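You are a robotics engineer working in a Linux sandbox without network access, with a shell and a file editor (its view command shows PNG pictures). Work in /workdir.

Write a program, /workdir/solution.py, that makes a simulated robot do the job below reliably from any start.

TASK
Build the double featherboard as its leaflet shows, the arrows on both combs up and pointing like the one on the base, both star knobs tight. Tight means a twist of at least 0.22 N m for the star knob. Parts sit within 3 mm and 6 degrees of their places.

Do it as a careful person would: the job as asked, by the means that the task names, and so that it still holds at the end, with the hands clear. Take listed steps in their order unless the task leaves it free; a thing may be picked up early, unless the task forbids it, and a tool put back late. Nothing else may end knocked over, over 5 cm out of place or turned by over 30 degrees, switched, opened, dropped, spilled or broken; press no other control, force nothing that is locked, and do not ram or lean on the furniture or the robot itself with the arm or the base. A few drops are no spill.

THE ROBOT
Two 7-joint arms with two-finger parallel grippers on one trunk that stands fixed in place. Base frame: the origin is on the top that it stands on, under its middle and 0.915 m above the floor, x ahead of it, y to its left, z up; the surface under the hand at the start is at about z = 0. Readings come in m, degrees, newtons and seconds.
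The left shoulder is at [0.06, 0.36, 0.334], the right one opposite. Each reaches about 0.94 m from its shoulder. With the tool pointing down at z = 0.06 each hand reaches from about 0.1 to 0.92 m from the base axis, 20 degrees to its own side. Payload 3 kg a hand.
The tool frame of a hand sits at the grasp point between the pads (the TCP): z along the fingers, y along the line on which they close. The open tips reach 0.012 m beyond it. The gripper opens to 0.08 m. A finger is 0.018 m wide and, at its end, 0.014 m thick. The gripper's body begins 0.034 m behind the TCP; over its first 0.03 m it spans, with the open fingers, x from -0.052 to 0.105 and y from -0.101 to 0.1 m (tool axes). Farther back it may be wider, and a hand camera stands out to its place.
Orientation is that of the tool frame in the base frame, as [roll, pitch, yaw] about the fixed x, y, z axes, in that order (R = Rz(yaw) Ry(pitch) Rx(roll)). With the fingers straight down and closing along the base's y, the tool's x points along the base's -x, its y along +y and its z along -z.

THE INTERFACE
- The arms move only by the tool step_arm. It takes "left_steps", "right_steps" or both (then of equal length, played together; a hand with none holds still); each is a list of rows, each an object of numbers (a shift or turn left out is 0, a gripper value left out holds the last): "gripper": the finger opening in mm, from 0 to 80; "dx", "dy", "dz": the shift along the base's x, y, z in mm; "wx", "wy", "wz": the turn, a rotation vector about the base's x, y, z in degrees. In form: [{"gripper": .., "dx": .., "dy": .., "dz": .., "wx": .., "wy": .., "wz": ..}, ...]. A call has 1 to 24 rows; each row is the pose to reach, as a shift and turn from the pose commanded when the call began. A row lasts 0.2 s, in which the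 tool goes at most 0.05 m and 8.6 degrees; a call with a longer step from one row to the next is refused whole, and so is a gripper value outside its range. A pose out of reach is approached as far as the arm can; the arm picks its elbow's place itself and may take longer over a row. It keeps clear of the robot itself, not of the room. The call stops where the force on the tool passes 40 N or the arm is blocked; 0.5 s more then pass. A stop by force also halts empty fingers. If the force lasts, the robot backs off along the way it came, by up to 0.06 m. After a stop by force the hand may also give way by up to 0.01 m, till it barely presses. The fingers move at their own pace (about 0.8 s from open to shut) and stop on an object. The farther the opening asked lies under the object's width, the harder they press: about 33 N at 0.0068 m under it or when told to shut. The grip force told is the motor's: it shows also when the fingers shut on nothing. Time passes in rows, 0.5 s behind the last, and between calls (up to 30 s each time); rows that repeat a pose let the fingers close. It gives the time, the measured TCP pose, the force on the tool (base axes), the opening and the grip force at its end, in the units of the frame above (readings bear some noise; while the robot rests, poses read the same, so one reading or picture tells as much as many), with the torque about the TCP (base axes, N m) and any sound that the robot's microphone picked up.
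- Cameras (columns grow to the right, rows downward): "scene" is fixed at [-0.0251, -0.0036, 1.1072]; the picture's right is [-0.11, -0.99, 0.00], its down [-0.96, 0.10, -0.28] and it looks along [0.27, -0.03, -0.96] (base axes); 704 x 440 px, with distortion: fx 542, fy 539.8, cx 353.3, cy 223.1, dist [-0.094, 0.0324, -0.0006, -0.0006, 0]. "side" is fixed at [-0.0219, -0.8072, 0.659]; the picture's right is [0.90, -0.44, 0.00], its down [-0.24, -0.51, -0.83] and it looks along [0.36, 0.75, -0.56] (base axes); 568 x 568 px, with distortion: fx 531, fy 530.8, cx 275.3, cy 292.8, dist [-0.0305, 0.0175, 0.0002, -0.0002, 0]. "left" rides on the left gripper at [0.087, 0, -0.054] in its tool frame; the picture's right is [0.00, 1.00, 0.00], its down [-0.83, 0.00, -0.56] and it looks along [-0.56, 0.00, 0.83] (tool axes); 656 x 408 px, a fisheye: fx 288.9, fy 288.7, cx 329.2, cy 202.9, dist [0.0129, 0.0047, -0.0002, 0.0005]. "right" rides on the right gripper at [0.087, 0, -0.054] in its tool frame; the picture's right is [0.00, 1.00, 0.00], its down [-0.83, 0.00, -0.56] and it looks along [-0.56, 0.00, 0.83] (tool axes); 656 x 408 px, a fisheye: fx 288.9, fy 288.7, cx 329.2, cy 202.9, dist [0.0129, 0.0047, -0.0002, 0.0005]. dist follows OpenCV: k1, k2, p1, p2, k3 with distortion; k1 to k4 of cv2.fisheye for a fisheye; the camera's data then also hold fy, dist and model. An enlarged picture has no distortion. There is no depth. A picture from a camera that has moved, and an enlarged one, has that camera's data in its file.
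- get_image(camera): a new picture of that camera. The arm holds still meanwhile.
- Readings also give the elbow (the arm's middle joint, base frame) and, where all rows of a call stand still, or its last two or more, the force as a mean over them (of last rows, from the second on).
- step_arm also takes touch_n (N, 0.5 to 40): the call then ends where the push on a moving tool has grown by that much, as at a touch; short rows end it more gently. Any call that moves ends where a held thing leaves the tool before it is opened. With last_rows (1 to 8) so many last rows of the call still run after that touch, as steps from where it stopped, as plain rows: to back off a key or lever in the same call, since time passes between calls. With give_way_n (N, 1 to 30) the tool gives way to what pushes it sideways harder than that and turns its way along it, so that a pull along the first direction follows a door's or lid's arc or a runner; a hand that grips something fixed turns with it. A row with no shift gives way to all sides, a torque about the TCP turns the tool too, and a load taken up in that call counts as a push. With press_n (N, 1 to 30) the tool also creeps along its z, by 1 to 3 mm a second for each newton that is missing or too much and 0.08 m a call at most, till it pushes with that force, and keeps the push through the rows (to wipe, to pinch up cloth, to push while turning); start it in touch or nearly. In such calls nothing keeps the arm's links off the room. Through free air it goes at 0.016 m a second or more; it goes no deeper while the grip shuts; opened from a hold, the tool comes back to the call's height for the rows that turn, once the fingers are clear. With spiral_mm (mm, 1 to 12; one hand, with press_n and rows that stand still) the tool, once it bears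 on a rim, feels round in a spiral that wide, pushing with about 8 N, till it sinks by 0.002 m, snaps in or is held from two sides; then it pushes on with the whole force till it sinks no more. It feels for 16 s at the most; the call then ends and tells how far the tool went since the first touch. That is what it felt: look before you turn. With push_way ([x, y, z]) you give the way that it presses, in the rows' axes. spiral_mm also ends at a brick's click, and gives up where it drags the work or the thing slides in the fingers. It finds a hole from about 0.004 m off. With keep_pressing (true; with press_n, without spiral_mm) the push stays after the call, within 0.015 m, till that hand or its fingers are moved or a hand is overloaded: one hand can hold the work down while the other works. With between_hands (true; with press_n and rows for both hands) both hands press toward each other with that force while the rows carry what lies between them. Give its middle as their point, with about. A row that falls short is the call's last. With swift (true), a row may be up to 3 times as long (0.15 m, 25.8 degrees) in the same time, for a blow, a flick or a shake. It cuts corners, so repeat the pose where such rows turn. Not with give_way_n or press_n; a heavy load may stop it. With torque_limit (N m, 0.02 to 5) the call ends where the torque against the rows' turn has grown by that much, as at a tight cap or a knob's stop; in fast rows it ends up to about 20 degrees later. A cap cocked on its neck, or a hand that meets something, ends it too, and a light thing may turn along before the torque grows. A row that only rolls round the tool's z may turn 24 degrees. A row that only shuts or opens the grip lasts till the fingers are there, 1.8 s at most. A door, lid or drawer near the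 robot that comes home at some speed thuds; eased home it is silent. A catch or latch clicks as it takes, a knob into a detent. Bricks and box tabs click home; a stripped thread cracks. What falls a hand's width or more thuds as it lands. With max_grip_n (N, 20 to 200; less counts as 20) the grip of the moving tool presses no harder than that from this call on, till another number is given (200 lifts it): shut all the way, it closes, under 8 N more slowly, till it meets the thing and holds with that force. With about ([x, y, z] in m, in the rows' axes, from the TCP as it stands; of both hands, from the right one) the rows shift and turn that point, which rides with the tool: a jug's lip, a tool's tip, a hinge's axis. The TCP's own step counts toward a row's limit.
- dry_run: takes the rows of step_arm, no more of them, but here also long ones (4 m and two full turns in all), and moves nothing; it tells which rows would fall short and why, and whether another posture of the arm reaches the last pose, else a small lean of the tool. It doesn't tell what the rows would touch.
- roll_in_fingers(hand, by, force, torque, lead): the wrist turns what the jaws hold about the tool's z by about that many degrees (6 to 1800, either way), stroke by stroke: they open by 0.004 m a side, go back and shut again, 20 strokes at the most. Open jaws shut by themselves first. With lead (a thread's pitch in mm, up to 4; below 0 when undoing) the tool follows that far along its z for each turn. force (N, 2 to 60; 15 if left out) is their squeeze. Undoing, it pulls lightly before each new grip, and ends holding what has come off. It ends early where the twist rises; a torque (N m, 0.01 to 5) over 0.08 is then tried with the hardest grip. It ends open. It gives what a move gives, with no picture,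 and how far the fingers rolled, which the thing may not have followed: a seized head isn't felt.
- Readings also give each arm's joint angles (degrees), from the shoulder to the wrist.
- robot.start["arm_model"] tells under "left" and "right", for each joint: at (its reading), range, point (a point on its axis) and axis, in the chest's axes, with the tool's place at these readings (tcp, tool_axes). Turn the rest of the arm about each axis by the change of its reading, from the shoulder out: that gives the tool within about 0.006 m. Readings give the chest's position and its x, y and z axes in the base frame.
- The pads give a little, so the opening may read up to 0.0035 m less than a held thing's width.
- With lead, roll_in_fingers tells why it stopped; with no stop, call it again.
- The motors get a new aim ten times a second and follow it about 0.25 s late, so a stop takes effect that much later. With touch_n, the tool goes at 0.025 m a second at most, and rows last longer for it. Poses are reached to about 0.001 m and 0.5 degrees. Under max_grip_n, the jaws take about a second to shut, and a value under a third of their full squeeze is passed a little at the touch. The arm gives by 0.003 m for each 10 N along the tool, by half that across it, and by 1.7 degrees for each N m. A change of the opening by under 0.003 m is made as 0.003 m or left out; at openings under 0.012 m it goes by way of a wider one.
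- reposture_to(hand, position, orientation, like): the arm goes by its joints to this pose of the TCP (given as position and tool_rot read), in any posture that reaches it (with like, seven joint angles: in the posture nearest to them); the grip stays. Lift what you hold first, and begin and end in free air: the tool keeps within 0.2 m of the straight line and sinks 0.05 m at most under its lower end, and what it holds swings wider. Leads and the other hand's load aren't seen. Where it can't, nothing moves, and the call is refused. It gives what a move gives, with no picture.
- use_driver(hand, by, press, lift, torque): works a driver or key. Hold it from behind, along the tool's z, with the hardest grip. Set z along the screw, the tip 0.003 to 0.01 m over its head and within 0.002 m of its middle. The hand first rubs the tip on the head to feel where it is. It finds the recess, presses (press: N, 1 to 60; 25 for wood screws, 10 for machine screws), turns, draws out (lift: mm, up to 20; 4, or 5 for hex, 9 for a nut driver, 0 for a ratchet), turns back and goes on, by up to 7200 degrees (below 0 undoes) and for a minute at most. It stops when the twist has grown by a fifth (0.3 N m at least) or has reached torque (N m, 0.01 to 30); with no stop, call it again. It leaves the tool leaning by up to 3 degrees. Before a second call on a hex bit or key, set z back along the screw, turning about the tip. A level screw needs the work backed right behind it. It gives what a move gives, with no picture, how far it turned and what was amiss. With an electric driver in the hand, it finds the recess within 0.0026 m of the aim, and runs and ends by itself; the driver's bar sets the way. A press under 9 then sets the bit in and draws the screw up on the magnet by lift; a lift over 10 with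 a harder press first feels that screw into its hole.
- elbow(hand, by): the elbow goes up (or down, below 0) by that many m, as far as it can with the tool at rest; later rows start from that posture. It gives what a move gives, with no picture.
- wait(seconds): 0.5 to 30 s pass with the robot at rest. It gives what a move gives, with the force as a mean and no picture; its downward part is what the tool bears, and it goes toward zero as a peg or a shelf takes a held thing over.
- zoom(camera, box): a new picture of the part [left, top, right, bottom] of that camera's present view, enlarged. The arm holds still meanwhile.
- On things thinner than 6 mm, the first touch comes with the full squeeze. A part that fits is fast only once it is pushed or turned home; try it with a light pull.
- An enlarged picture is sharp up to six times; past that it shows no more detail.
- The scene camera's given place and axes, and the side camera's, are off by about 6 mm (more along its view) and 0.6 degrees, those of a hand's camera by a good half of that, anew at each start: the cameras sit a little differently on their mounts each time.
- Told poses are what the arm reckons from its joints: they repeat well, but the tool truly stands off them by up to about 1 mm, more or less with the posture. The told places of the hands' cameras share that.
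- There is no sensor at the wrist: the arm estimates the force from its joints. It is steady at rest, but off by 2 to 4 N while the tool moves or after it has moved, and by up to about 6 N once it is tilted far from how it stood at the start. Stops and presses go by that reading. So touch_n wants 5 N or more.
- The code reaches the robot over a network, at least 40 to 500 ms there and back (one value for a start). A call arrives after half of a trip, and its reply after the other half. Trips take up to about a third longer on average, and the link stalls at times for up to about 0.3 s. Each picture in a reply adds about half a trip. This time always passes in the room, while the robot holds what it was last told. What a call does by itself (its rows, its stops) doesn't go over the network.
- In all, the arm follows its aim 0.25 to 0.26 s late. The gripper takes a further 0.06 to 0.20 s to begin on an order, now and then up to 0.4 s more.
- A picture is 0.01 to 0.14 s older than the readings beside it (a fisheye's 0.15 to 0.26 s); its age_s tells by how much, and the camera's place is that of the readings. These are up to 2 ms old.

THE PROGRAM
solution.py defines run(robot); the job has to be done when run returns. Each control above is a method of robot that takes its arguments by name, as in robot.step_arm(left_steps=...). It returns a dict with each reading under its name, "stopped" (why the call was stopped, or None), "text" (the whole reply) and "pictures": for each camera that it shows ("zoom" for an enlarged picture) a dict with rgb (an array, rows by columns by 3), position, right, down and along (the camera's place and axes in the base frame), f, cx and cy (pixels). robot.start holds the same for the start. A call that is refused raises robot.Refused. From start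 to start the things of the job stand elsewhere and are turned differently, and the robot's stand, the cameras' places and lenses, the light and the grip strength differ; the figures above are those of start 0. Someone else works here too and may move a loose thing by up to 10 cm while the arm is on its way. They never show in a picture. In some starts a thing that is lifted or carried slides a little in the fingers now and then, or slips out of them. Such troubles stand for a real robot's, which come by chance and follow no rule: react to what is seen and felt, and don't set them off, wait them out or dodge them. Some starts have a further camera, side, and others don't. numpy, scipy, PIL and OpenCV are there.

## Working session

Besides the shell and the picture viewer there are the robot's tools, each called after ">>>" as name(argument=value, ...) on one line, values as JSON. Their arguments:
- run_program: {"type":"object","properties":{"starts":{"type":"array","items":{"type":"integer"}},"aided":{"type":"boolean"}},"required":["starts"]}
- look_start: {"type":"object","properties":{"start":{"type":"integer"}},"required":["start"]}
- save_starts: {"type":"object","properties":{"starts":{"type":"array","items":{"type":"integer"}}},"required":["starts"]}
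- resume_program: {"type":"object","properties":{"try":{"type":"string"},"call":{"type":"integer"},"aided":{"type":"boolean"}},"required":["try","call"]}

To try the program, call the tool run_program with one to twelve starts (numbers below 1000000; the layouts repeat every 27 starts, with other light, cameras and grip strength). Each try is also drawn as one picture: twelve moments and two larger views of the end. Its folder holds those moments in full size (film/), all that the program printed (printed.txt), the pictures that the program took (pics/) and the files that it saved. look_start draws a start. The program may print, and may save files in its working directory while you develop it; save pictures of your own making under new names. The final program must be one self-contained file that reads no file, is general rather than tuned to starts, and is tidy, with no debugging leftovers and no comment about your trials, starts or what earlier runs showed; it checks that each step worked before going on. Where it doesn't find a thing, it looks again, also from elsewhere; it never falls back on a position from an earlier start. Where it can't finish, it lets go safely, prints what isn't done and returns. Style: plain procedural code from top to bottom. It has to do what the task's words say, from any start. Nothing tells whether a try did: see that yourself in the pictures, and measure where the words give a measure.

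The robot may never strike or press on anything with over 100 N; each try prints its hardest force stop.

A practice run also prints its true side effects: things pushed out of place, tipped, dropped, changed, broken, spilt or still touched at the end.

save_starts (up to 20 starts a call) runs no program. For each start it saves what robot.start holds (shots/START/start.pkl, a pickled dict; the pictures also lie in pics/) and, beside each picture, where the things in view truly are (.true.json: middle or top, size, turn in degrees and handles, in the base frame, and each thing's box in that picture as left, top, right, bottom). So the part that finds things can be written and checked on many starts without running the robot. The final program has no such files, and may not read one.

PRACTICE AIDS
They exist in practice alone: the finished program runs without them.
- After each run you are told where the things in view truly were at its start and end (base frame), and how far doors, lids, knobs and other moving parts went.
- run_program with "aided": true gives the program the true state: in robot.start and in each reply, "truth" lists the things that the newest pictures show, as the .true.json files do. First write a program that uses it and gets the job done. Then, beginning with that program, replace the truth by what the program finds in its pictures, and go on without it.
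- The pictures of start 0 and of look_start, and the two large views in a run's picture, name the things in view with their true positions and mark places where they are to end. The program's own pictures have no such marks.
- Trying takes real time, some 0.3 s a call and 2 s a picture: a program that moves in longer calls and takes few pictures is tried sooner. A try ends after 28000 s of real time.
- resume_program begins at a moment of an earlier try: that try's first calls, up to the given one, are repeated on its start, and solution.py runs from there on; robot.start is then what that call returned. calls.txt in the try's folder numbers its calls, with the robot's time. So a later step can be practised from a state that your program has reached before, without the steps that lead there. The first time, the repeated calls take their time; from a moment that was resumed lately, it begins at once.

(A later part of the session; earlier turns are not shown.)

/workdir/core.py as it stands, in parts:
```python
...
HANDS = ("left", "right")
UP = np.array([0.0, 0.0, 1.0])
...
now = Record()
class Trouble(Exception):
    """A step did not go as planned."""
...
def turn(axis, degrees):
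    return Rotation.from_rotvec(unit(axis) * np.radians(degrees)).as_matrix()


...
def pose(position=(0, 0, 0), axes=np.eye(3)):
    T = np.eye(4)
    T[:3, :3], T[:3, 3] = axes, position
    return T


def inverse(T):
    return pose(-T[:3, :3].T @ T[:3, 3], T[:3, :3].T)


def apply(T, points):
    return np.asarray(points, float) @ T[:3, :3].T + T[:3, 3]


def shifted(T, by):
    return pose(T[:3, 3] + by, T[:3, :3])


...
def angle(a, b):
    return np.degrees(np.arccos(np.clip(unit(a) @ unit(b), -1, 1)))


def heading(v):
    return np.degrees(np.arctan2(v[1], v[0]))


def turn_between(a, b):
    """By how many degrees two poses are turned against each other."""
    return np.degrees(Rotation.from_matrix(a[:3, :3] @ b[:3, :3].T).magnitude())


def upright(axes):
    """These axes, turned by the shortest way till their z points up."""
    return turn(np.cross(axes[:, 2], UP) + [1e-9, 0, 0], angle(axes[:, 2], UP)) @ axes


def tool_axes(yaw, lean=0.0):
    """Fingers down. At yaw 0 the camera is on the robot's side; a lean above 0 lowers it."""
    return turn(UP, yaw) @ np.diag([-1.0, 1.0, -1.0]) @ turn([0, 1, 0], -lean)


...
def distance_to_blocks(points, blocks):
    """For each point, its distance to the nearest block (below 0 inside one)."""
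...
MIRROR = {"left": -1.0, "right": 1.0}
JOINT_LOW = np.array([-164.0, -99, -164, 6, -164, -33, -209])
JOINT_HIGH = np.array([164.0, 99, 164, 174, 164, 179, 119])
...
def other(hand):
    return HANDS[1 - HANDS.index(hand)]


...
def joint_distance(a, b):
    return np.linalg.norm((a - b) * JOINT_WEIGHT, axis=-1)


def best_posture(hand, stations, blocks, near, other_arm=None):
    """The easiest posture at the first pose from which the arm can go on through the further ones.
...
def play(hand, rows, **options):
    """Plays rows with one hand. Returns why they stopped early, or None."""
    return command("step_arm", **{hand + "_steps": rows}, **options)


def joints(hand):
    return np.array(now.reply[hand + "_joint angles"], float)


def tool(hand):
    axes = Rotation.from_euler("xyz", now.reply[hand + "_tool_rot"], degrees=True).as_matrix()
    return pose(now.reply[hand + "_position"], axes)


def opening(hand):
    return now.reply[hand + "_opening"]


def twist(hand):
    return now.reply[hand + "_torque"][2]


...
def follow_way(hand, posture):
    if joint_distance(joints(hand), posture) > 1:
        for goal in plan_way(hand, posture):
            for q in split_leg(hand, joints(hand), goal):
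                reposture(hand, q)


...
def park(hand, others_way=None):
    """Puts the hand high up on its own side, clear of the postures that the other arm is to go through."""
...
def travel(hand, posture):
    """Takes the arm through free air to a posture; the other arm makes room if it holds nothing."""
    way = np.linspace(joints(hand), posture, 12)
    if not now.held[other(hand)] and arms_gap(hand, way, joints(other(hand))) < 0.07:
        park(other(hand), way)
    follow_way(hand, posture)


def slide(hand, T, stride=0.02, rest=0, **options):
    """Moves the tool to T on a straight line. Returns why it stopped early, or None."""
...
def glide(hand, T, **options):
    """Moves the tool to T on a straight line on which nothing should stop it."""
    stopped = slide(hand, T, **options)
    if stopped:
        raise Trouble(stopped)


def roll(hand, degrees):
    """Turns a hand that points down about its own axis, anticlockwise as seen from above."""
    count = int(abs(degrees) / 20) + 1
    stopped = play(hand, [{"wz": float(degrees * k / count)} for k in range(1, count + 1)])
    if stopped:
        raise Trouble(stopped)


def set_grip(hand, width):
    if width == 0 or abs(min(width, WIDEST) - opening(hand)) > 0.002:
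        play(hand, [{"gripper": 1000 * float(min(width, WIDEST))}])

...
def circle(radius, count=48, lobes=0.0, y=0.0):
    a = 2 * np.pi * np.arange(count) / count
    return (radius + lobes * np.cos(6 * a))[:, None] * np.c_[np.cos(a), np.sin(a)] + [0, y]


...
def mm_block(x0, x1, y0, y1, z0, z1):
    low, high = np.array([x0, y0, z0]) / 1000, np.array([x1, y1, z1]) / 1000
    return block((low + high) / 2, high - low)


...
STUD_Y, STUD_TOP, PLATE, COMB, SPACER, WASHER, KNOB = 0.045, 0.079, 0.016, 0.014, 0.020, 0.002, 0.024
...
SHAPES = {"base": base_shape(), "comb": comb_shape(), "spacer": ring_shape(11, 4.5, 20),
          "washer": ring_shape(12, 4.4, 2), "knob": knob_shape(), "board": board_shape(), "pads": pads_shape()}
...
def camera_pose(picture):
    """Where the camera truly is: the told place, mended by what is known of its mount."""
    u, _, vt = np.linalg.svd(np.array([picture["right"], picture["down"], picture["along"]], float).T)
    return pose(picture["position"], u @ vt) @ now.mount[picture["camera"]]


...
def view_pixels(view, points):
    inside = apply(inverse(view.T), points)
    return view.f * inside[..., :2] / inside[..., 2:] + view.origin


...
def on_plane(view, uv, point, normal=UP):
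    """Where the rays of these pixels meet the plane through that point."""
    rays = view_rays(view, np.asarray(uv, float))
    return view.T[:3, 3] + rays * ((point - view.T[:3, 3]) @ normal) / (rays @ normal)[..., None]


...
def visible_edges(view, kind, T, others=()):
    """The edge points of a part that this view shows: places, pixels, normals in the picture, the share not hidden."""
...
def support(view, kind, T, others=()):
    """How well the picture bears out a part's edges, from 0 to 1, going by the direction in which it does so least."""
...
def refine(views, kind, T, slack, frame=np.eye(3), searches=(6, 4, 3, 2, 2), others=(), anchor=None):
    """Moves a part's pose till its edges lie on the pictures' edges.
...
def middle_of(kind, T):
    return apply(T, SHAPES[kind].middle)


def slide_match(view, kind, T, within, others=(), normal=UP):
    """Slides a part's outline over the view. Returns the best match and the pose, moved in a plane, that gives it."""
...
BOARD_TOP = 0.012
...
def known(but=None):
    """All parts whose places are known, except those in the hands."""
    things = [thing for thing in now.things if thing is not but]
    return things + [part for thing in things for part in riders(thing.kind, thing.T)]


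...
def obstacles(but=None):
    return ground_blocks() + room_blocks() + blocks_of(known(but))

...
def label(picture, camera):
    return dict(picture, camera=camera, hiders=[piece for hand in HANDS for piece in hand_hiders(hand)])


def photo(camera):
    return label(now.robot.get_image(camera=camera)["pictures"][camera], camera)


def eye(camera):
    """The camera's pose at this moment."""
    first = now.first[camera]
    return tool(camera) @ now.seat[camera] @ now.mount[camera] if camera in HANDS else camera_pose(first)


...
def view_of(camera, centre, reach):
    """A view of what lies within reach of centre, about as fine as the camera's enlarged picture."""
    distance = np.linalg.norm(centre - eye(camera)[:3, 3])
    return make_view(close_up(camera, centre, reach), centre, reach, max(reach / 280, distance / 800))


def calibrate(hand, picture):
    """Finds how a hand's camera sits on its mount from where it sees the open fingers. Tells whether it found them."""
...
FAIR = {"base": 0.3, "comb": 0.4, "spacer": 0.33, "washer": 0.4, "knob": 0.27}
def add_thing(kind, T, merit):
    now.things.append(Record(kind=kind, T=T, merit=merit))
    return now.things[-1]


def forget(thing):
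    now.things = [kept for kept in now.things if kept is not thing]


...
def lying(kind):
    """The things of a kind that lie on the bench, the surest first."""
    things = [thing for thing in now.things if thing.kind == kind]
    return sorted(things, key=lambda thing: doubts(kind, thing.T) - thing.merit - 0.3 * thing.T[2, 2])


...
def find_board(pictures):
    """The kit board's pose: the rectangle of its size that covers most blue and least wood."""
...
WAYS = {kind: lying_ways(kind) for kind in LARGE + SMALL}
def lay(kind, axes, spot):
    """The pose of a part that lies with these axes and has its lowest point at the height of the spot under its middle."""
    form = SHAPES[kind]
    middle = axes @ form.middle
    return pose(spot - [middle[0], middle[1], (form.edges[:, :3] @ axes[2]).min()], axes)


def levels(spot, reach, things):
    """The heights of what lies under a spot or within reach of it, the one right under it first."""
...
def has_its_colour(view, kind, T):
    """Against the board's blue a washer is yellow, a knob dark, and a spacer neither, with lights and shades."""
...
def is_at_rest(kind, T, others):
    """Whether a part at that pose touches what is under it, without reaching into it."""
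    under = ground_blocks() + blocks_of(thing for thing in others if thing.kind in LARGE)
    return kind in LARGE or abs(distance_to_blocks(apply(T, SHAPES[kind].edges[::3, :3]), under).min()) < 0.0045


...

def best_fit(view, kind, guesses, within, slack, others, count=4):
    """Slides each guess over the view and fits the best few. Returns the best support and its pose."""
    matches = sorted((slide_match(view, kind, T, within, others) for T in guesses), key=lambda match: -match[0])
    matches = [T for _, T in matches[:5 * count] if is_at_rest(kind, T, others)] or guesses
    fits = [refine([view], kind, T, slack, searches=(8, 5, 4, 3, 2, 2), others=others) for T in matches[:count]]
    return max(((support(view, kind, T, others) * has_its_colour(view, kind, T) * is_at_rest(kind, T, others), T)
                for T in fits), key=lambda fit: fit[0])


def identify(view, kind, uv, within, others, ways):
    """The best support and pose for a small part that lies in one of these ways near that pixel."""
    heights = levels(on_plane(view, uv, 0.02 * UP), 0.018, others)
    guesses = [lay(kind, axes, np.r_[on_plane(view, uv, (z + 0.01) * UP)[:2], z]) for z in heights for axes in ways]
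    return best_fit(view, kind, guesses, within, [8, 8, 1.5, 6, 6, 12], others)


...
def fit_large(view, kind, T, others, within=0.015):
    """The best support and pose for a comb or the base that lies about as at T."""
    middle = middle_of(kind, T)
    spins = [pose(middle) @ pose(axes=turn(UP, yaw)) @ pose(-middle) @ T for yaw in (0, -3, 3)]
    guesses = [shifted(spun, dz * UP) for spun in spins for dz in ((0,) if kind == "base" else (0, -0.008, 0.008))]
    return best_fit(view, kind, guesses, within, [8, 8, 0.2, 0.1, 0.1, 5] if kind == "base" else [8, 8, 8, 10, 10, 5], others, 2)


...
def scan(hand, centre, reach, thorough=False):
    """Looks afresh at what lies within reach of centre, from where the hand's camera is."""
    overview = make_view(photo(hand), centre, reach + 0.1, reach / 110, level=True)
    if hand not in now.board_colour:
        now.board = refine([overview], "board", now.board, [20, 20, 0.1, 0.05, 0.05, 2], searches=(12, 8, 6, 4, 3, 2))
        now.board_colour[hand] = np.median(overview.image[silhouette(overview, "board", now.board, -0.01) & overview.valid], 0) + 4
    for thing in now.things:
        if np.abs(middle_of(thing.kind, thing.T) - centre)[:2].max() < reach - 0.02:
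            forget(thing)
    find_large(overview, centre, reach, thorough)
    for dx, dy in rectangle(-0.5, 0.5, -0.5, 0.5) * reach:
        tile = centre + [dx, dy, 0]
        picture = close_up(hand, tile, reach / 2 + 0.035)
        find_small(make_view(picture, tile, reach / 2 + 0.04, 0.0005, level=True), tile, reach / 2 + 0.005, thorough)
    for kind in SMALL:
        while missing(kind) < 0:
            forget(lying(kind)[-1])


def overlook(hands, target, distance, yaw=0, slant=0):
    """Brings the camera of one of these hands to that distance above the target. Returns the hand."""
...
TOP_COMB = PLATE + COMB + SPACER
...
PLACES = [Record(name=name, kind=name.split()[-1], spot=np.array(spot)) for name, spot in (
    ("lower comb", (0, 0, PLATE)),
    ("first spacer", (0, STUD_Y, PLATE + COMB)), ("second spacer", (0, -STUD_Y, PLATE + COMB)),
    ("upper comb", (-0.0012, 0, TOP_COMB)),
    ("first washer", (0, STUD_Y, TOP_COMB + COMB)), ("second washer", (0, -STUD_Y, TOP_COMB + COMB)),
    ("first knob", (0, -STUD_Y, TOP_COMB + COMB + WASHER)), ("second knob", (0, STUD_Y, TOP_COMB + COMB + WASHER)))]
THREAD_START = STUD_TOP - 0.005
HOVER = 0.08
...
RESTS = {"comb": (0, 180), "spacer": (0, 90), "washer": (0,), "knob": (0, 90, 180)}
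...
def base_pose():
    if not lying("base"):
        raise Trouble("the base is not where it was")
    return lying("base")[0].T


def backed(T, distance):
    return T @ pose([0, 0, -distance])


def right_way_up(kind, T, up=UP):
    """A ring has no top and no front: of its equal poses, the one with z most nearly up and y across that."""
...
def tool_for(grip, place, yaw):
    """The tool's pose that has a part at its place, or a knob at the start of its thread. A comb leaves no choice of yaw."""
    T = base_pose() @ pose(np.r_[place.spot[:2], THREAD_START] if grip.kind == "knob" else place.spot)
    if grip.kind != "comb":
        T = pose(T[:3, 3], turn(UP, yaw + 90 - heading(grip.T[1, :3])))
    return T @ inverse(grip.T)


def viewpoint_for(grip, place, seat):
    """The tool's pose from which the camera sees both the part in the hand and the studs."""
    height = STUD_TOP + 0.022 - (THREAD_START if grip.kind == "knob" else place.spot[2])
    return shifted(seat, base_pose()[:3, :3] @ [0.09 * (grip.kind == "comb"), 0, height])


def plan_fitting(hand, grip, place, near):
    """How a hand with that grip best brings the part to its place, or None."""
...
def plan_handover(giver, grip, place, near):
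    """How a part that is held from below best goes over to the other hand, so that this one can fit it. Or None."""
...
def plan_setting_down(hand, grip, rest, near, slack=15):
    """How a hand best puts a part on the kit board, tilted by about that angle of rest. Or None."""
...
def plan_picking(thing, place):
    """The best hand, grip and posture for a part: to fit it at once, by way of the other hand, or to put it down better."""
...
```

```bash
cd /workdir; cat > src/i_hand.py <<'E'


# ---------------------------------------------------------------- handling parts

def look_closely(hand, thing):
    """Measures a part anew from the hand that hovers over it. Tells whether it is there."""
    kind, others = thing.kind, known(but=thing)
    middle = middle_of(kind, thing.T)
    view = view_of(hand, middle, SHAPES[kind].radius + 0.03)
    if kind == "comb":
        merit, T = fit_large(view, kind, thing.T, others)
    else:
        merit, T = identify(view, kind, view_pixels(view, middle), 0.018, others, WAYS[kind][0] + [thing.T[:3, :3]], False)
    middle, flip = middle_of(kind, T), np.diag([1, 1, 1] if T[2, 2] > 0 else [1, -1, -1])
    if abs(T[2, 2]) > 0.99:
        flat = [lay(kind, upright(T[:3, :3] @ flip) @ flip, np.r_[middle[:2], z]) for z in levels(middle, SHAPES[kind].radius * 0.8, others)]
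        flat = min(flat, key=lambda level: abs(middle_of(kind, level)[2] - middle[2]))
        if abs(middle_of(kind, flat)[2] - middle[2]) < 0.004:
            T = refine([view], kind, flat, [8, 8, 0.1, 0.1, 0.1, 10], searches=(8, 5, 3, 2, 2), others=others)
    dbg('hover', hand, kind, f'{merit:.2f}', 'then', f'{support(view, kind, T, others):.2f}', 'colour', has_its_colour(view, kind, T), 'at', middle_of(kind, T), 'moved', 1000 * (middle_of(kind, T) - middle_of(kind, thing.T)), 'tilt', round(angle(T[:3, 2], UP))); draw(view, [(kind, T, others)], 'hover')  #DBG
    thing.T = T
    return merit > FAIR[kind]


def look_at_held(hand):
    """Measures how the part sits in the fingers now, for it may have slid."""
    grip, at = now.held[hand], tool(hand)
    kind, expected = grip.kind, at @ grip.T
    view = view_of(hand, middle_of(kind, expected), SHAPES[kind].radius + 0.015)

    def fitted(guess):
        T = refine([view], kind, guess, [2, 0.5, 2, 1, 6, 2], at[:3, :3], searches=(12, 8, 5, 3, 2, 2))
        return support(view, kind, T), T

    merit, T = fitted(expected)
    first = merit  #DBG
    if merit < 0.55:
        sight = view.T[:3, 2]
        guesses = [shifted(at @ pose(axes=turn([0, 1, 0], a)) @ grip.T, depth * sight)
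                   for a in (0, 8, -8, 18, -18, 30, -30, 45, -45) for depth in (0, -0.004, 0.004, -0.008, 0.008)]
        matches = sorted((slide_match(view, kind, guess, 0.012, normal=sight) for guess in guesses), key=lambda match: -match[0])
        merit, T = max([(merit + 0.08, T)] + [fitted(guess) for _, guess in matches[:5]], key=lambda fit: fit[0])
    dbg('held', hand, kind, f'{first:.2f} {merit:.2f}', 'shift', 1000 * (middle_of(kind, T) - middle_of(kind, expected)) @ at[:3, :3], 'turn', Rotation.from_matrix(T[:3, :3] @ expected[:3, :3].T).as_rotvec(degrees=True) @ at[:3, :3]); draw(view, [(kind, T, ())], 'held')  #DBG
    if merit > 0.3:
        grip.T = right_way_up(kind, inverse(at) @ T, -UP)


def is_near(hand, T, posture):
    """Whether a short straight move brings the hand to that pose and about to that posture."""
    return (np.linalg.norm(tool(hand)[:3, 3] - T[:3, 3]) < 0.03 and turn_between(tool(hand), T) < 32
            and joint_distance(joints(hand), posture) < 40)


def feel_toward(hand, T):
    """Moves gently to T. Tells whether the hand got there without meeting anything."""
    for _ in range(2):
        if not slide(hand, T, stride=0.003, rest=1, touch_n=8):
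            return True
    return np.linalg.norm(tool(hand)[:3, 3] - T[:3, 3]) < 0.003


def lower(hand, by, touch, stride=0.0015):
    """Lowers the hand by that much, or till it touches. Tells whether it touched."""
    return by > 0 and bool(slide(hand, shifted(tool(hand), -by * UP), stride=stride, rest=1, touch_n=touch))


def rise(hand, height):
    if tool(hand)[2, 3] < height:
        glide(hand, shifted(tool(hand), (height - tool(hand)[2, 3]) * UP), stride=0.015)


def grasp(hand, grip, at):
    """From the pose that hovers over it, goes to a part and shuts the fingers on it."""
    set_grip(hand, grip.opening)
    glide(hand, backed(at, HOVER))
    glide(hand, backed(at, 0.025))
    arrived = feel_toward(hand, at)
    if arrived:
        lower(hand, 0.012 * grip.feels, touch=6, stride=0.001)
        set_grip(hand, 0)
    dbg('grasp', hand, grip.kind, arrived, 'opening', opening(hand), 'off', 1000 * (inverse(tool(hand)) @ at)[:3, 3])  #DBG
    if not arrived or not -0.0045 < opening(hand) - grip.width < 0.0045:
        set_grip(hand, grip.opening)
        glide(hand, backed(at, HOVER))
        raise Trouble(f"the {hand} hand got no proper hold of a {grip.kind}")
    now.held[hand] = Record(kind=grip.kind, width=opening(hand), T=shifted(grip.T, (inverse(tool(hand)) @ at)[:3, 3] * [1, 0, 1]))


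def release(hand, spare=0.012):
    grip, now.held[hand] = now.held[hand], None
    set_grip(hand, grip.width + spare)


def pick_up(thing, place):
    """Takes a part from the bench and lifts it. Returns the hand."""
    now.spot = middle_of(thing.kind, thing.T)
    try:
        plan = plan_picking(thing, place)
        for _ in range(3):
            dbg('plan', plan.hand, thing.kind, plan.sequel.__name__, 'lean', round(angle(plan.at[:3, 2], -UP)), 'yaw', round(heading(plan.at[:3, 1]) - 90), 'cost', round(plan.grip.cost), round(plan.cost))  #DBG
            travel(plan.hand, plan.posture)
            if not look_closely(plan.hand, thing):
                raise Trouble(f"the {thing.kind} is not where it was")
            plan = plan_picking(thing, place)
            if is_near(plan.hand, backed(plan.at, HOVER), plan.posture):
                break
        else:
            travel(plan.hand, plan.posture)
        grasp(plan.hand, plan.grip, plan.at)
    except Trouble:
        now.misses.append(now.spot)
        raise
    finally:
        forget(thing)
    rise(plan.hand, plan.at[2, 3] + HOVER)
    return plan.hand


def hand_over(giver, place, plan):
    """Passes the part to the other hand. Returns that hand."""
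    taker, grip = other(giver), now.held[giver]
    travel(giver, plan.giving)
    set_grip(taker, plan.grip.opening)
    follow_way(taker, plan.taking)
    look_at_held(giver)
    at = tool(giver) @ grip.T @ inverse(plan.grip.T)
    if not is_near(taker, backed(at, HOVER), plan.taking):
        follow_way(taker, (best_posture(taker, [backed(at, HOVER), at], obstacles(), joints(taker)) or (0, plan.taking))[1])
    grasp(taker, plan.grip, at)
    release(giver, 0.018)
    glide(giver, backed(tool(giver), HOVER))
    return taker


def put_down(hand):
    """Puts the part in a hand on a free spot of the kit board, upright if that can be done."""
    grip = now.held[hand]
    look_at_held(hand)
    ways = [(rest, 18) for rest in RESTS[grip.kind]] + [(0, 180)]
    plan = next(filter(None, (plan_setting_down(hand, grip, rest, joints(hand), slack) for rest, slack in ways)), None)
    if plan is None:
        raise Trouble(f"there is no spot for the {grip.kind} in the {hand} hand")
    dbg('put down', hand, grip.kind, 'tilt', round(angle(plan.T[:3, 2], UP)), 'at', middle_of(grip.kind, plan.T), 'lean', round(angle(plan.at[:3, 2], -UP)))  #DBG
    travel(hand, plan.posture)
    glide(hand, shifted(plan.at, 0.02 * UP))
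    lower(hand, 0.024, touch=6)
    T = tool(hand) @ grip.T
    release(hand)
    add_thing(grip.kind, T, 1.0)
    glide(hand, backed(tool(hand), 0.03))
    rise(hand, plan.at[2, 3] + HOVER)
E
cat > src/j_fit.py <<'E'


# ---------------------------------------------------------------- fitting parts on the base

PITCH = 0.00125
TIGHT = 0.42


def locate_base(hand):
    """Measures anew where the base stands. Tells whether the hand's camera shows it about where it was."""
    B, base = base_pose(), lying("base")[0]
    view = view_of(hand, apply(B, [-0.02, 0, 0.035]), 0.11)
    others = known(but=base) + [Record(kind=grip.kind, T=tool(holder) @ grip.T) for holder, grip in now.held.items() if grip]
    merit, T = fit_large(view, "base", B, others)
    dbg('base', hand, f'{merit:.2f}', 'at', T[:3, 3], 'moved', 1000 * (T[:3, 3] - B[:3, 3]), 'yaw', round(heading(T[:3, 0]), 1)); draw(view, [('base', T, others)], 'base')  #DBG
    if merit > FAIR["base"]:
        base.T = T
    return merit > FAIR["base"]


def inspect(hand, place):
    """Notes the part at a place as fitted if the hand's camera shows it sitting there. Tells whether it does."""
    locate_base(hand)
    B, kind, before = base_pose(), place.kind, now.fitted.pop(place.name, None)
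    others = [thing for thing in known() if np.linalg.norm(thing.T[:3, 3] - apply(B, place.spot)) > 0.012 or thing.kind != kind]
    guesses = [pose(place.spot)]
    if kind == "knob":
        guesses = [pose(place.spot + z * UP, turn(UP, spin)) for z in (0, 0.004, 0.008) for spin in range(0, 60, 12)]
    elif place.spot[2] >= TOP_COMB:
        guesses += [pose([0.011, 0, TOP_COMB], turn([0, 1, 0], droop)) @ pose(place.spot - [0.011, 0, TOP_COMB]) for droop in (6, 12)]
    view = view_of(hand, middle_of(kind, B @ guesses[0]), SHAPES[kind].radius + 0.015)
    slack = {"comb": [5, 2, 1, 1, 4, 4], "knob": [0.7, 0.7, 4, 1, 1, 12]}.get(kind, [1.5, 1.5, 1, 3, 3, 1])
    fits = [refine([view], kind, B @ T, slack, B[:3, :3], searches=(12, 8, 5, 3, 2, 2), others=others) for T in guesses]
    merit, T = max(((support(view, kind, T, others), inverse(B) @ T) for T in fits), key=lambda fit: fit[0])
    off = T[:3, 3] - place.spot
    sits = np.hypot(*off[:2]) < 0.004 and -0.003 < off[2] < (0.011 if kind == "knob" else 0.006)
    if kind == "comb":
        sits &= abs(T[0, 3]) < 0.0025 and abs(heading(T[:3, 0])) < 3.5
    dbg('inspect', hand, place.name, f'{merit:.2f}', sits, 'off', 1000 * off, 'tilt', round(angle(T[:3, 2], UP), 1), 'yaw', round(heading(T[:3, 0]), 1)); draw(view, [(kind, B @ T, others)], 'inspect')  #DBG
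    if merit > FAIR[kind] - 0.1 and sits:
        now.things = [thing for thing in now.things if any(thing is kept for kept in others)]
        now.fitted[place.name] = Record(kind=kind, T=T)
    elif before:
        now.fitted[place.name] = before
    return merit > FAIR[kind] - 0.1 and sits


def held_on_base(hand):
    """The pose of the part in a hand, in the base's frame."""
    return inverse(base_pose()) @ tool(hand) @ now.held[hand].T


def yaw_of(hand):
    return heading(tool(hand)[:3, 1]) - 90


def windup(hand):
    """How far a hand that points down has to roll back to have the best room for half a turn clockwise."""
    return MIRROR[hand] * (joints(hand)[6] - (JOINT_LOW[6] + JOINT_HIGH[6]) / 2) + 90


def thread_on_stud(hand, place, plan):
    """From the viewpoint, brings the part's hole over the stud and lowers it till the stud is in it. Tells whether it is."""
    grip = now.held[hand]
    if grip.kind == "knob":
        roll(hand, windup(hand))
    seat = tool_for(grip, place, yaw_of(hand))
    at_tip = shifted(seat, (STUD_TOP - (THREAD_START if grip.kind == "knob" else place.spot[2])) * UP)
    glide(hand, shifted(at_tip, 0.022 * UP))
    glide(hand, shifted(at_tip, 0.005 * UP), stride=0.01, rest=2)
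    dbg('over the stud', 1000 * (tool(hand)[:3, 3] - at_tip[:3, 3]))  #DBG
    lower(hand, 0.013, touch=7)
    dbg('lowered', 1000 * held_on_base(hand)[:3, 3], now.reply['stopped'])  #DBG
    if held_on_base(hand)[2, 3] > STUD_TOP - 0.003:
        play(hand, [{}] * 3, press_n=8, spiral_mm=4, push_way=[0, 0, -1])
        dbg('SPIRAL', 1000 * held_on_base(hand)[:3, 3], now.reply['text'].split('\n')[-1][-250:])  #DBG
    if held_on_base(hand)[2, 3] > STUD_TOP - 0.003 or grip.kind == "knob":
        return held_on_base(hand)[2, 3] <= STUD_TOP - 0.003
    goal = place.spot[2] + plan.drop
    for _ in range(3):
        if not lower(hand, held_on_base(hand)[2, 3] - goal - 0.005, touch=10, stride=0.004):
            break
    lower(hand, held_on_base(hand)[2, 3] - goal + 0.002, touch=6, stride=0.001)
    dbg('seated', 1000 * held_on_base(hand)[:3, 3], 'goal', goal, now.reply['stopped'])  #DBG
    return held_on_base(hand)[2, 3] < goal + 0.005


def centre_comb(hand, place):
    """Shifts the comb in the hand along its slots till it sits as the leaflet shows."""
    for _ in range(2):
        locate_base(hand)
        look_at_held(hand)
        B, T = base_pose(), held_on_base(hand)
        off, askew = T[0, 3] - place.spot[0], heading(T[:3, 0])
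        dbg('centre', 1000 * T[:3, 3], askew)  #DBG
        if abs(off) < 0.0008 and abs(askew) < 1:
            return
        at = B @ pose(T[:3, 3] - [off, 0, 0], turn(UP, -askew) @ T[:3, :3]) @ inverse(now.held[hand].T)
        glide(hand, shifted(tool(hand), 0.002 * UP))
        slide(hand, shifted(at, 0.002 * UP), stride=0.001, rest=1, touch_n=6)
        lower(hand, 0.003, touch=6, stride=0.001)


def stroke(hand, press, **options):
    """Turns the knob in a hand clockwise by half a turn, following its thread. Tells whether it came to a stop."""
    angles = np.r_[0, 0, np.linspace(0, 180, 23)[1:]]
    rows = [{"wz": -float(a), "dz": -1000 * (press + PITCH * float(a) / 360)} for a in angles]
    return bool(play(hand, rows, torque_limit=0.4, **options))


def fit(hand, place, plan):
    """Puts the part in a hand on its place, lets go and looks at it."""
    grip, now.spot = now.held[hand], base_pose()[:3, 3]
    travel(hand, plan.posture)
    for _ in range(4):
        if not locate_base(hand):
            raise Trouble("the base is not where it was")
        look_at_held(hand)
        plan = plan_fitting(hand, grip, place, joints(hand))
        if plan is None:
            raise Trouble(f"the {grip.kind} cannot be fitted as it sits in the hand")
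        dbg('fitting', hand, 'yaw', plan.yaw, 'drop', plan.drop, 'cost', round(plan.cost))  #DBG
        viewpoint = viewpoint_for(grip, place, tool_for(grip, place, plan.yaw))
        if is_near(hand, viewpoint, plan.posture):
            glide(hand, viewpoint)
            if thread_on_stud(hand, place, plan):
                break
            rise(hand, viewpoint[2, 3])
        travel(hand, plan.posture)
    else:
        raise Trouble(f"the {grip.kind} does not go onto the stud")
    if grip.kind == "comb":
        centre_comb(hand, place)
    if grip.kind == "knob":
        stroke(hand, 0.002, about=(tool(hand)[:3, :3] @ grip.T[:3, 3]).tolist())
    release(hand, 0.016 if grip.kind == "knob" else 0.012)
    rise(hand, viewpoint[2, 3] + 0.015)
    if not inspect(hand, place):
        raise Trouble(f"the {place.name} is not seen to sit in its place")


def wring(hand, idle):
    """Turns a seated knob on in small steps, pressing so that the base stays put. Returns the twist that it bore."""
    play(hand, [{"dz": -3.0}, {"dz": -6.0}, {"dz": -6.0}])
    twists, turned = [0, 0], 0
    while turned < 24 and np.mean(twists[-3:]) < TIGHT:
        by = 1.5 if twists[-1] > 0.2 else 3.0
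        if play(hand, [{"wz": -by / 2}, {"wz": -by}, {"wz": -by}]):
            break
        twists, turned = twists + [min(twist(hand) - idle, TIGHT + 0.15)], turned + by
    dbg('wring', np.array(twists), 'idle', round(idle, 2), 'force', now.reply[hand + '_force'], 'opening', opening(hand))  #DBG
    return np.mean(twists[-3:])


def tighten(place):
    """Screws a knob that sits on its stud down till it is tight."""
    now.spot = base_pose()[:3, 3]
    above = pose(apply(base_pose(), place.spot + 0.065 * UP), tool_axes(0))
    options = [(best_posture(hand, [above, shifted(above, -0.045 * UP)], obstacles(), joints(hand)), hand) for hand in HANDS]
    options = [(found[0], hand, found[1]) for found, hand in options if found]
    if not options:
        raise Trouble(f"no hand reaches the {place.name}")
    _, hand, posture = min(options, key=lambda option: option[0])
    travel(hand, posture)
    set_grip(hand, 0.054)
    if not inspect(hand, place):
        raise Trouble(f"the {place.name} is not seen on its stud")
    T = base_pose() @ now.fitted[place.name].T
    spot, flats, idle, borne = T[:3, 3] + 0.021 * UP, heading(T[:3, 0]), [], []
    snug = place.name in now.tight
    try:
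        for _ in range(26):
            back = windup(hand)
            roll(hand, back + (flats - yaw_of(hand) - back + 30) % 60 - 30)
            start = yaw_of(hand) + (flats - yaw_of(hand) + 30) % 60 - 30
            if not idle:
                glide(hand, pose(spot + 0.02 * UP, tool_axes(start)))
            if not feel_toward(hand, pose(spot, tool_axes(start))):
                raise Trouble(f"the fingers do not get round the {place.name}")
            idle.append(twist(hand))
            set_grip(hand, 0)
            if not 0.032 < opening(hand) < 0.042:
                raise Trouble(f"the fingers got no hold of the {place.name}")
            if snug:
                borne.append(wring(hand, np.mean(idle + [0])))
                snug = borne[-1] > 0.15
            else:
                snug = stroke(hand, 0.005)
            flats = yaw_of(hand)
            dbg('stroke', hand, round(start), round(flats), 'snug', snug, 'z', round(spot[2] - 0.033, 4), 'opening', opening(hand), 'twist', twist(hand), now.reply[hand + '_force'])  #DBG
            spot = spot - PITCH * ((start - flats + 90) % 360 - 90) / 360 * UP
            set_grip(hand, 0.054)
            if borne and (borne[-1] >= TIGHT or len(borne) >= 4 and snug):
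                break
    finally:
        set_grip(hand, 0.054)
        rise(hand, above[2, 3])
    if not borne or borne[-1] < 0.3:
        raise Trouble(f"the {place.name} does not get tight")
    roll(hand, windup(hand) + (-yaw_of(hand) - windup(hand) + 260) % 360 - 260)
    if not inspect(hand, place) or now.fitted[place.name].T[2, 3] > place.spot[2] + 0.003:
        raise Trouble(f"the {place.name} is not seen to bear on its washer")
    now.tight.add(place.name)
E
cat > src/k_run.py <<'E'


# ---------------------------------------------------------------- the job

HALVES = {"left": (-0.025, 0.19, BOARD_TOP), "right": (-0.025, -0.25, BOARD_TOP)}


def begin(robot):
    now.robot, now.reply, now.random = robot, robot.start, np.random.default_rng(0)
    now.held, now.things, now.fitted, now.tight = dict.fromkeys(HANDS), [], {}, set()
    now.board, now.board_colour, now.spot, now.misses = None, {}, None, []
    now.mount = {camera: np.eye(4) for camera in robot.start["pictures"]}
    now.first = {camera: label(picture, camera) for camera, picture in robot.start["pictures"].items()}
    now.seat = {hand: inverse(tool(hand)) @ camera_pose(now.first[hand]) for hand in HANDS}


def survey():
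    """Finds the kit board, then looks over each half of it with the hand of that side."""
    calibrated = {hand: calibrate(hand, now.first[hand]) for hand in HANDS}
    now.board = find_board(now.first.values())
    if now.board is None:
        for hand in HANDS:
            slide(hand, shifted(tool(hand), [0, -0.12 * MIRROR[hand], 0.08]), touch_n=10)
        now.board = find_board([photo(camera) for camera in now.first])
    if now.board is None:
        raise Trouble("the kit board is not to be seen")
    for hand, centre in HALVES.items():
        overlook([hand], apply(now.board, centre), 0.45)
        if not calibrated[hand]:
            calibrate(hand, photo(hand))
        scan(hand, apply(now.board, centre), 0.22)


def search(kind):
    """Looks over the bench, ever more closely and from other sides, till a part of this kind turns up."""
    wide = [(centre, 0.45, 0.22, 0, 0, False) for centre in HALVES.values()]
    outer = [((x, y, 0), 0.4, 0.2, 0, 0, False) for x, y in ((-0.2, 0), (-0.05, -0.5), (0, 0.45))]
    close = [((-0.02, y, BOARD_TOP), 0.33, 0.17, yaw, 15, True) for yaw in (60, -60) for y in (0, -0.28, 0.28)]
    for centre, distance, reach, yaw, slant, thorough in wide + outer + close:
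        if lying(kind):
            return
        if (centre, distance, reach, yaw, slant, thorough) == close[0]:
            now.misses = []
        try:
            target = apply(now.board, centre)
            scan(overlook(HANDS, target, distance, yaw, slant), target, reach, thorough)
        except Trouble as trouble:
            print("Looking on, as", trouble)
    if not lying(kind):
        raise Trouble(f"no {kind} is to be found")


def in_the_way_of(place):
    """The loose parts that lie where a part, or the fingers that bring it, have to go."""
    x, y, z = 1000 * place.spot
    space = mm_block(-42, 71, -80, 80, z + 1, z + 100) if place.kind == "comb" else mm_block(x - 38, x + 38, y - 38, y + 38, z + 1, z + 100)
    to_base = inverse(base_pose())
    return [thing for thing in now.things if thing.kind != "base"
            and distance_to_blocks(apply(to_base @ thing.T, SHAPES[thing.kind].edges[:, :3]), [space]).min() < 0.002]


def bring_part(place):
    """Picks up the part for a place and fits it. One that is in the way, or lies badly, is put down better instead."""
    search("base")
    if not in_the_way_of(place):
        search(place.kind)
    hand = pick_up((in_the_way_of(place) + lying(place.kind))[0], place)
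    for _ in range(2):
        grip = now.held[hand]
        if grip.kind != place.kind or in_the_way_of(place):
            break
        plan = plan_fitting(hand, grip, place, joints(hand))
        if plan:
            return fit(hand, place, plan)
        plan = plan_handover(hand, grip, place, joints(hand))
        if not plan:
            break
        hand = hand_over(hand, place, plan)
    put_down(hand)


def free_hands():
    """Lifts the hands clear of the work and puts down what they hold."""
    for hand in sorted(HANDS, key=lambda hand: now.held[hand] is not None):
        if not now.held[hand] and opening(hand) < 0.03:
            set_grip(hand, 0.03)
        if tool(hand)[2, 2] > -0.5 and not now.held[hand]:
            slide(hand, backed(tool(hand), 0.05), touch_n=10)
        rise(hand, 0.135)
        if now.held[hand]:
            put_down(hand)


def take_stock(place):
    """After some trouble: frees the hands and looks at what lies where it happened."""
    spot = now.spot
    free_hands()
    target = np.r_[spot[:2], BOARD_TOP]
    hand = overlook(HANDS, target, 0.38)
    scan(hand, target, 0.19)
    if lying("base") and np.linalg.norm(base_pose()[:3, 3] - target) < 0.2:
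        inspect(hand, place)


def keep_trying(work, place, is_done, attempts):
    """Works at a place till it is done, taking stock after each trouble."""
    troubled = False
    for _ in range(attempts):
        try:
            if troubled:
                take_stock(place)
                troubled = False
            if not is_done():
                work(place)
        except Trouble as trouble:
            print(f"At the {place.name}: {trouble}")
            troubled = True
        if is_done() and not troubled:
            return
    raise Trouble(f"the {place.name} kept going wrong")


def finish():
    """Leaves both hands empty and clear of the work."""
    for hand in HANDS if now.board is not None else ():
        try:
            free_hands()
            park(hand)
        except Trouble as trouble:
            print("While clearing the hands:", trouble)


def run(robot):
    begin(robot)
    knobs = [place for place in PLACES if place.kind == "knob"]
    try:
        survey()
        for place in PLACES:
            keep_trying(bring_part, place, lambda: place.name in now.fitted, 16)
            if place in knobs:
                keep_trying(tighten, place, lambda: place.name in now.tight, 4)
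        tighten(knobs[0])
    except Trouble as trouble:
        print("Stopping:", trouble)
    finish()
    undone = [f"the {place.name} is not fitted" for place in PLACES if place.name not in now.fitted]
    undone += [f"the {place.name} is not tight" for place in knobs if place.name not in now.tight]
    print("Not done: " + ", ".join(undone) if undone else "The featherboard is built and both knobs are tight.")
E
cat > src/a_zdbg.py <<'E'
import sys, time, pickle  #DBG
np.set_printoptions(precision=4, suppress=True, linewidth=200)  #DBG
def dbg(*a):  #DBG
    print(f"[{now.reply['time_s']:.0f}]", *[np.round(x, 4 if np.abs(x).max() < 0.7 and x.size == 3 and False else (1 if np.abs(x).max() > 0.7 else 4)) if isinstance(x, np.ndarray) else x for x in a])  #DBG
def draw(view, items, name):  #DBG
    now.drawn = getattr(now, 'drawn', 0) + 1  #DBG
    im = np.clip(255 * (view.image / np.percentile(view.image, 99.5)) ** 0.8, 0, 255).astype(np.uint8)[:, :, ::-1].copy()  #DBG
    for kind, T, others in items:  #DBG
        for u in visible_edges(view, kind, T, others)[1]: cv2.circle(im, tuple(u.round().astype(int)), 1, (0, 0, 255), -1)  #DBG
    cv2.imwrite(f"v{now.drawn:03d}_{now.reply['time_s']:.0f}_{name}.jpg", im)  #DBG
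    pickle.dump(dict(picture=view.picture, items=items, mount=now.mount, board=now.board, things=now.things, fitted=now.fitted, held=now.held, colour=now.board_colour, reply={k: v for k, v in now.reply.items() if k != 'pictures'}, centre=on_plane(view, [view.half, view.half], middle_of(items[0][0], items[0][1]), view.T[:3, 2]), reach=view.half * view.grain, grain=view.grain), open(f"v{now.drawn:03d}_{now.reply['time_s']:.0f}_{name}.pkl", 'wb'))  #DBG
E
python3 - <<'E'
p='/workdir/src/g_find.py'; s=open(p).read()
s=s.replace('''def best_fit(view, kind, guesses, within, slack, others, count=4):''','''def best_fit(view, kind, guesses, within, slack, others, count, by_colour):''')
s=s.replace('''    return max(((support(view, kind, T, others) * has_its_colour(view, kind, T) * is_at_rest(kind, T, others), T)
                for T in fits), key=lambda fit: fit[0])''','''    likely = [is_at_rest(kind, T, others) and (not by_colour or has_its_colour(view, kind, T)) for T in fits]
    return max(((support(view, kind, T, others) * is_likely, T) for T, is_likely in zip(fits, likely)), key=lambda fit: fit[0])''')
s=s.replace("def identify(view, kind, uv, within, others, ways):","def identify(view, kind, uv, within, others, ways, by_colour=True):")
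s=s.replace("[8, 8, 1.5, 6, 6, 12], others)","[8, 8, 1.5, 6, 6, 12], others, 4, by_colour)")
s=s.replace("[8, 8, 8, 10, 10, 5], others, 2)","[8, 8, 8, 10, 10, 5], others, 2, False)")
s=s.replace('''            forget(lying(kind)[-1])
''','''            forget(lying(kind)[-1])
    dbg('scan', hand, centre, [(t.kind, (1000 * middle_of(t.kind, t.T)).round().astype(int).tolist(), round(angle(t.T[:3, 2], UP)), round(float(t.merit), 2)) for t in now.things])  #DBG
''')
open(p,'w').write(s)
E
cat > build.py <<'E'
import glob,sys
def build(extra='',out='/workdir/solution.py',final=False):
    s=''.join(open(f).read() for f in sorted(glob.glob('/workdir/src/[a-y]_*.py')))
    if final: s=''.join(l for l in s.splitlines(True) if '#DBG' not in l)
    s=s.rstrip('\n')+'\n'
    open(out,'w').write(s+('\n\n'+extra if extra else ''))
if __name__=='__main__':
    if sys.argv[1:]==['final']: build(final=True)
    else: build(open(sys.argv[1]).read() if len(sys.argv)>1 else '')
    build('','/workdir/core.py')
E
python3 build.py; python3 -m pyflakes solution.py 2>&1 | head; python3 -c "import core"; df -h /workdir | tail -1
```

```text
python3.13: No module named pyflakes
/dev/vda        252G  2.1G   80G   3% /
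```

>>> run_program(starts=[27])

```text
start 27: the program ran to its end; ended at 5565 s after 1857 calls; force stops 0; side effects: none; picture: runs/021_start27/film.png
truly, at the start (base frame, m): maple featherboard comb middle [0.285, 0.234, 0.027], turned -90.0 degrees; aluminium spacer middle [0.45, -0.34, 0.022], turned -113.0 degrees; brass washer middle [0.27, -0.235, 0.021], turned 180.0 degrees; maple featherboard comb middle [0.415, 0.234, 0.027], turned -90.0 degrees; aluminium spacer middle [0.311, -0.369, 0.022], turned -108.0 degrees; brass washer middle [0.36, -0.235, 0.021], turned 180.0 degrees; star knob middle [0.211, -0.208, 0.024], turned -163.0 degrees; star knob middle [0.367, -0.086, 0.024], turned 94.0 degrees; trivet leaflet middle [0.631, -0.2, 0.133], turned -90.0 degrees; ear defenders middle [0.58, -0.516, 0.041], turned -90.0 degrees; steel bench weight middle [0.32, -0.641, 0.101], turned -90.0 degrees; dowel box lid middle [0.32, -0.641, 0.068], turned -96.0 degrees; fixings box latch middle [0.464, -0.691, 0.141], turned to 0.0 degrees (shut 0.0, open 100.0); featherboard leaflet middle [0.638, 0.24, 0.133], turned -91.0 degrees; dowel box middle [0.32, -0.641, 0.03], turned -96.0 degrees; blue kit board middle [0.36, 0.0, 0.01], turned -90.0 degrees
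truly, at the end (base frame, m): maple featherboard comb middle [0.326, -0.001, 0.035], turned -89.0 degrees; aluminium spacer middle [0.31, 0.044, 0.052], turned -81.0 degrees; brass washer middle [0.311, 0.044, 0.077], turned 106.0 degrees; maple featherboard comb middle [0.327, -0.001, 0.069], turned -90.0 degrees; aluminium spacer middle [0.312, -0.046, 0.052], turned -13.0 degrees; brass washer middle [0.312, -0.045, 0.077], turned 95.0 degrees; star knob middle [0.311, 0.044, 0.097], turned 84.0 degrees; star knob middle [0.313, -0.046, 0.09], turned -121.0 degrees; fixings box latch middle [0.464, -0.691, 0.141], turned to 0.0 degrees (shut 0.0, open 100.0); steel bench weight middle [0.32, -0.641, 0.101], turned -90.0 degrees; ear defenders middle [0.58, -0.516, 0.041], turned -90.0 degrees; dowel box lid middle [0.32, -0.641, 0.068], turned -96.0 degrees; featherboard leaflet middle [0.638, 0.24, 0.133], turned -91.0 degrees; trivet leaflet middle [0.631, -0.2, 0.133], turned -90.0 degrees; dowel box middle [0.32, -0.641, 0.03], turned -96.0 degrees
truly, parts that move: fixings box latch turns from 0 (shut) to 100 (open) degrees: 0 at the start, 0 to 0 on the way, 0 at the end
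  0.012 ] []
[4379] scan left [0.3417 0.2806 0.012 ] []
[4422] scan left [0.3406 0.0006 0.012 ] []
[4452] scan right [ 0.3394 -0.2794  0.012 ] []
[4482] scan left [0.3417 0.2806 0.012 ] []
At the second knob: no base is to be found
[4529] scan right [ 0.3119 -0.0021  0.012 ] []
[4554] scan left [0.3364 0.1906 0.012 ] [('knob', [303, 76, 30], 89, 0.3)]
[4586] scan right [ 0.3345 -0.2494  0.012 ] [('knob', [303, 76, 30], 89, 0.3)]
[4608] scan right [ 0.1606  0.0014 -0.    ] []
[4627] scan right [ 0.3084 -0.4993 -0.    ] []
[4640] scan left [ 0.3625  0.4505 -0.    ] []
[4662] scan right [0.3406 0.0006 0.012 ] []
[4688] scan right [ 0.3394 -0.2794  0.012 ] []
[4717] scan left [0.3417 0.2806 0.012 ] []
[4770] scan left [0.3406 0.0006 0.012 ] [('knob', [313, 71, 30], 71, 0.3)]
[4802] scan right [ 0.3394 -0.2794  0.012 ] [('knob', [313, 71, 30], 71, 0.3)]
[4828] scan left [0.3417 0.2806 0.012 ] [('knob', [313, 71, 30], 71, 0.3)]
At the second knob: no base is to be found
[4872] scan right [ 0.3119 -0.0021  0.012 ] []
[4895] scan left [0.3364 0.1906 0.012 ] [('knob', [303, 75, 30], 91, 0.32)]
[4927] scan right [ 0.3345 -0.2494  0.012 ] [('knob', [303, 75, 30], 91, 0.32)]
[4951] scan right [ 0.1606  0.0014 -0.    ] []
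[4973] scan right [ 0.3084 -0.4993 -0.    ] []
[4984] scan left [ 0.3625  0.4505 -0.    ] []
[5005] scan right [0.3406 0.0006 0.012 ] []
[5031] scan right [ 0.3394 -0.2794  0.012 ] []
[5058] scan left [0.3417 0.2806 0.012 ] []
[5115] scan left [0.3406 0.0006 0.012 ] []
[5144] scan right [ 0.3394 -0.2794  0.012 ] []
[5170] scan left [0.3417 0.2806 0.012 ] []
At the second knob: no base is to be found
[5210] scan right [ 0.3119 -0.0021  0.012 ] []
[5236] scan left [0.3364 0.1906 0.012 ] [('knob', [303, 75, 30], 90, 0.33)]
[5269] scan right [ 0.3345 -0.2494  0.012 ] [('knob', [303, 75, 30], 90, 0.33)]
[5291] scan right [ 0.1606  0.0014 -0.    ] []
[5314] scan right [ 0.3084 -0.4993 -0.    ] []
[5326] scan left [ 0.3625  0.4505 -0.    ] []
[5348] scan right [0.3406 0.0006 0.012 ] []
[5372] scan right [ 0.3394 -0.2794  0.012 ] []
[5402] scan left [0.3417 0.2806 0.012 ] [('knob', [407, 180, 38], 92, 0.28)]
[5457] scan left [0.3406 0.0006 0.012 ] [('knob', [407, 180, 38], 92, 0.28)]
[5492] scan right [ 0.3394 -0.2794  0.012 ] [('knob', [407, 180, 38], 92, 0.28)]
[5520] scan left [0.3417 0.2806 0.012 ] []
At the second knob: no base is to be found
Stopping: the second knob kept going wrong
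Not done: the second knob is not fitted, the second knob is not tight
```

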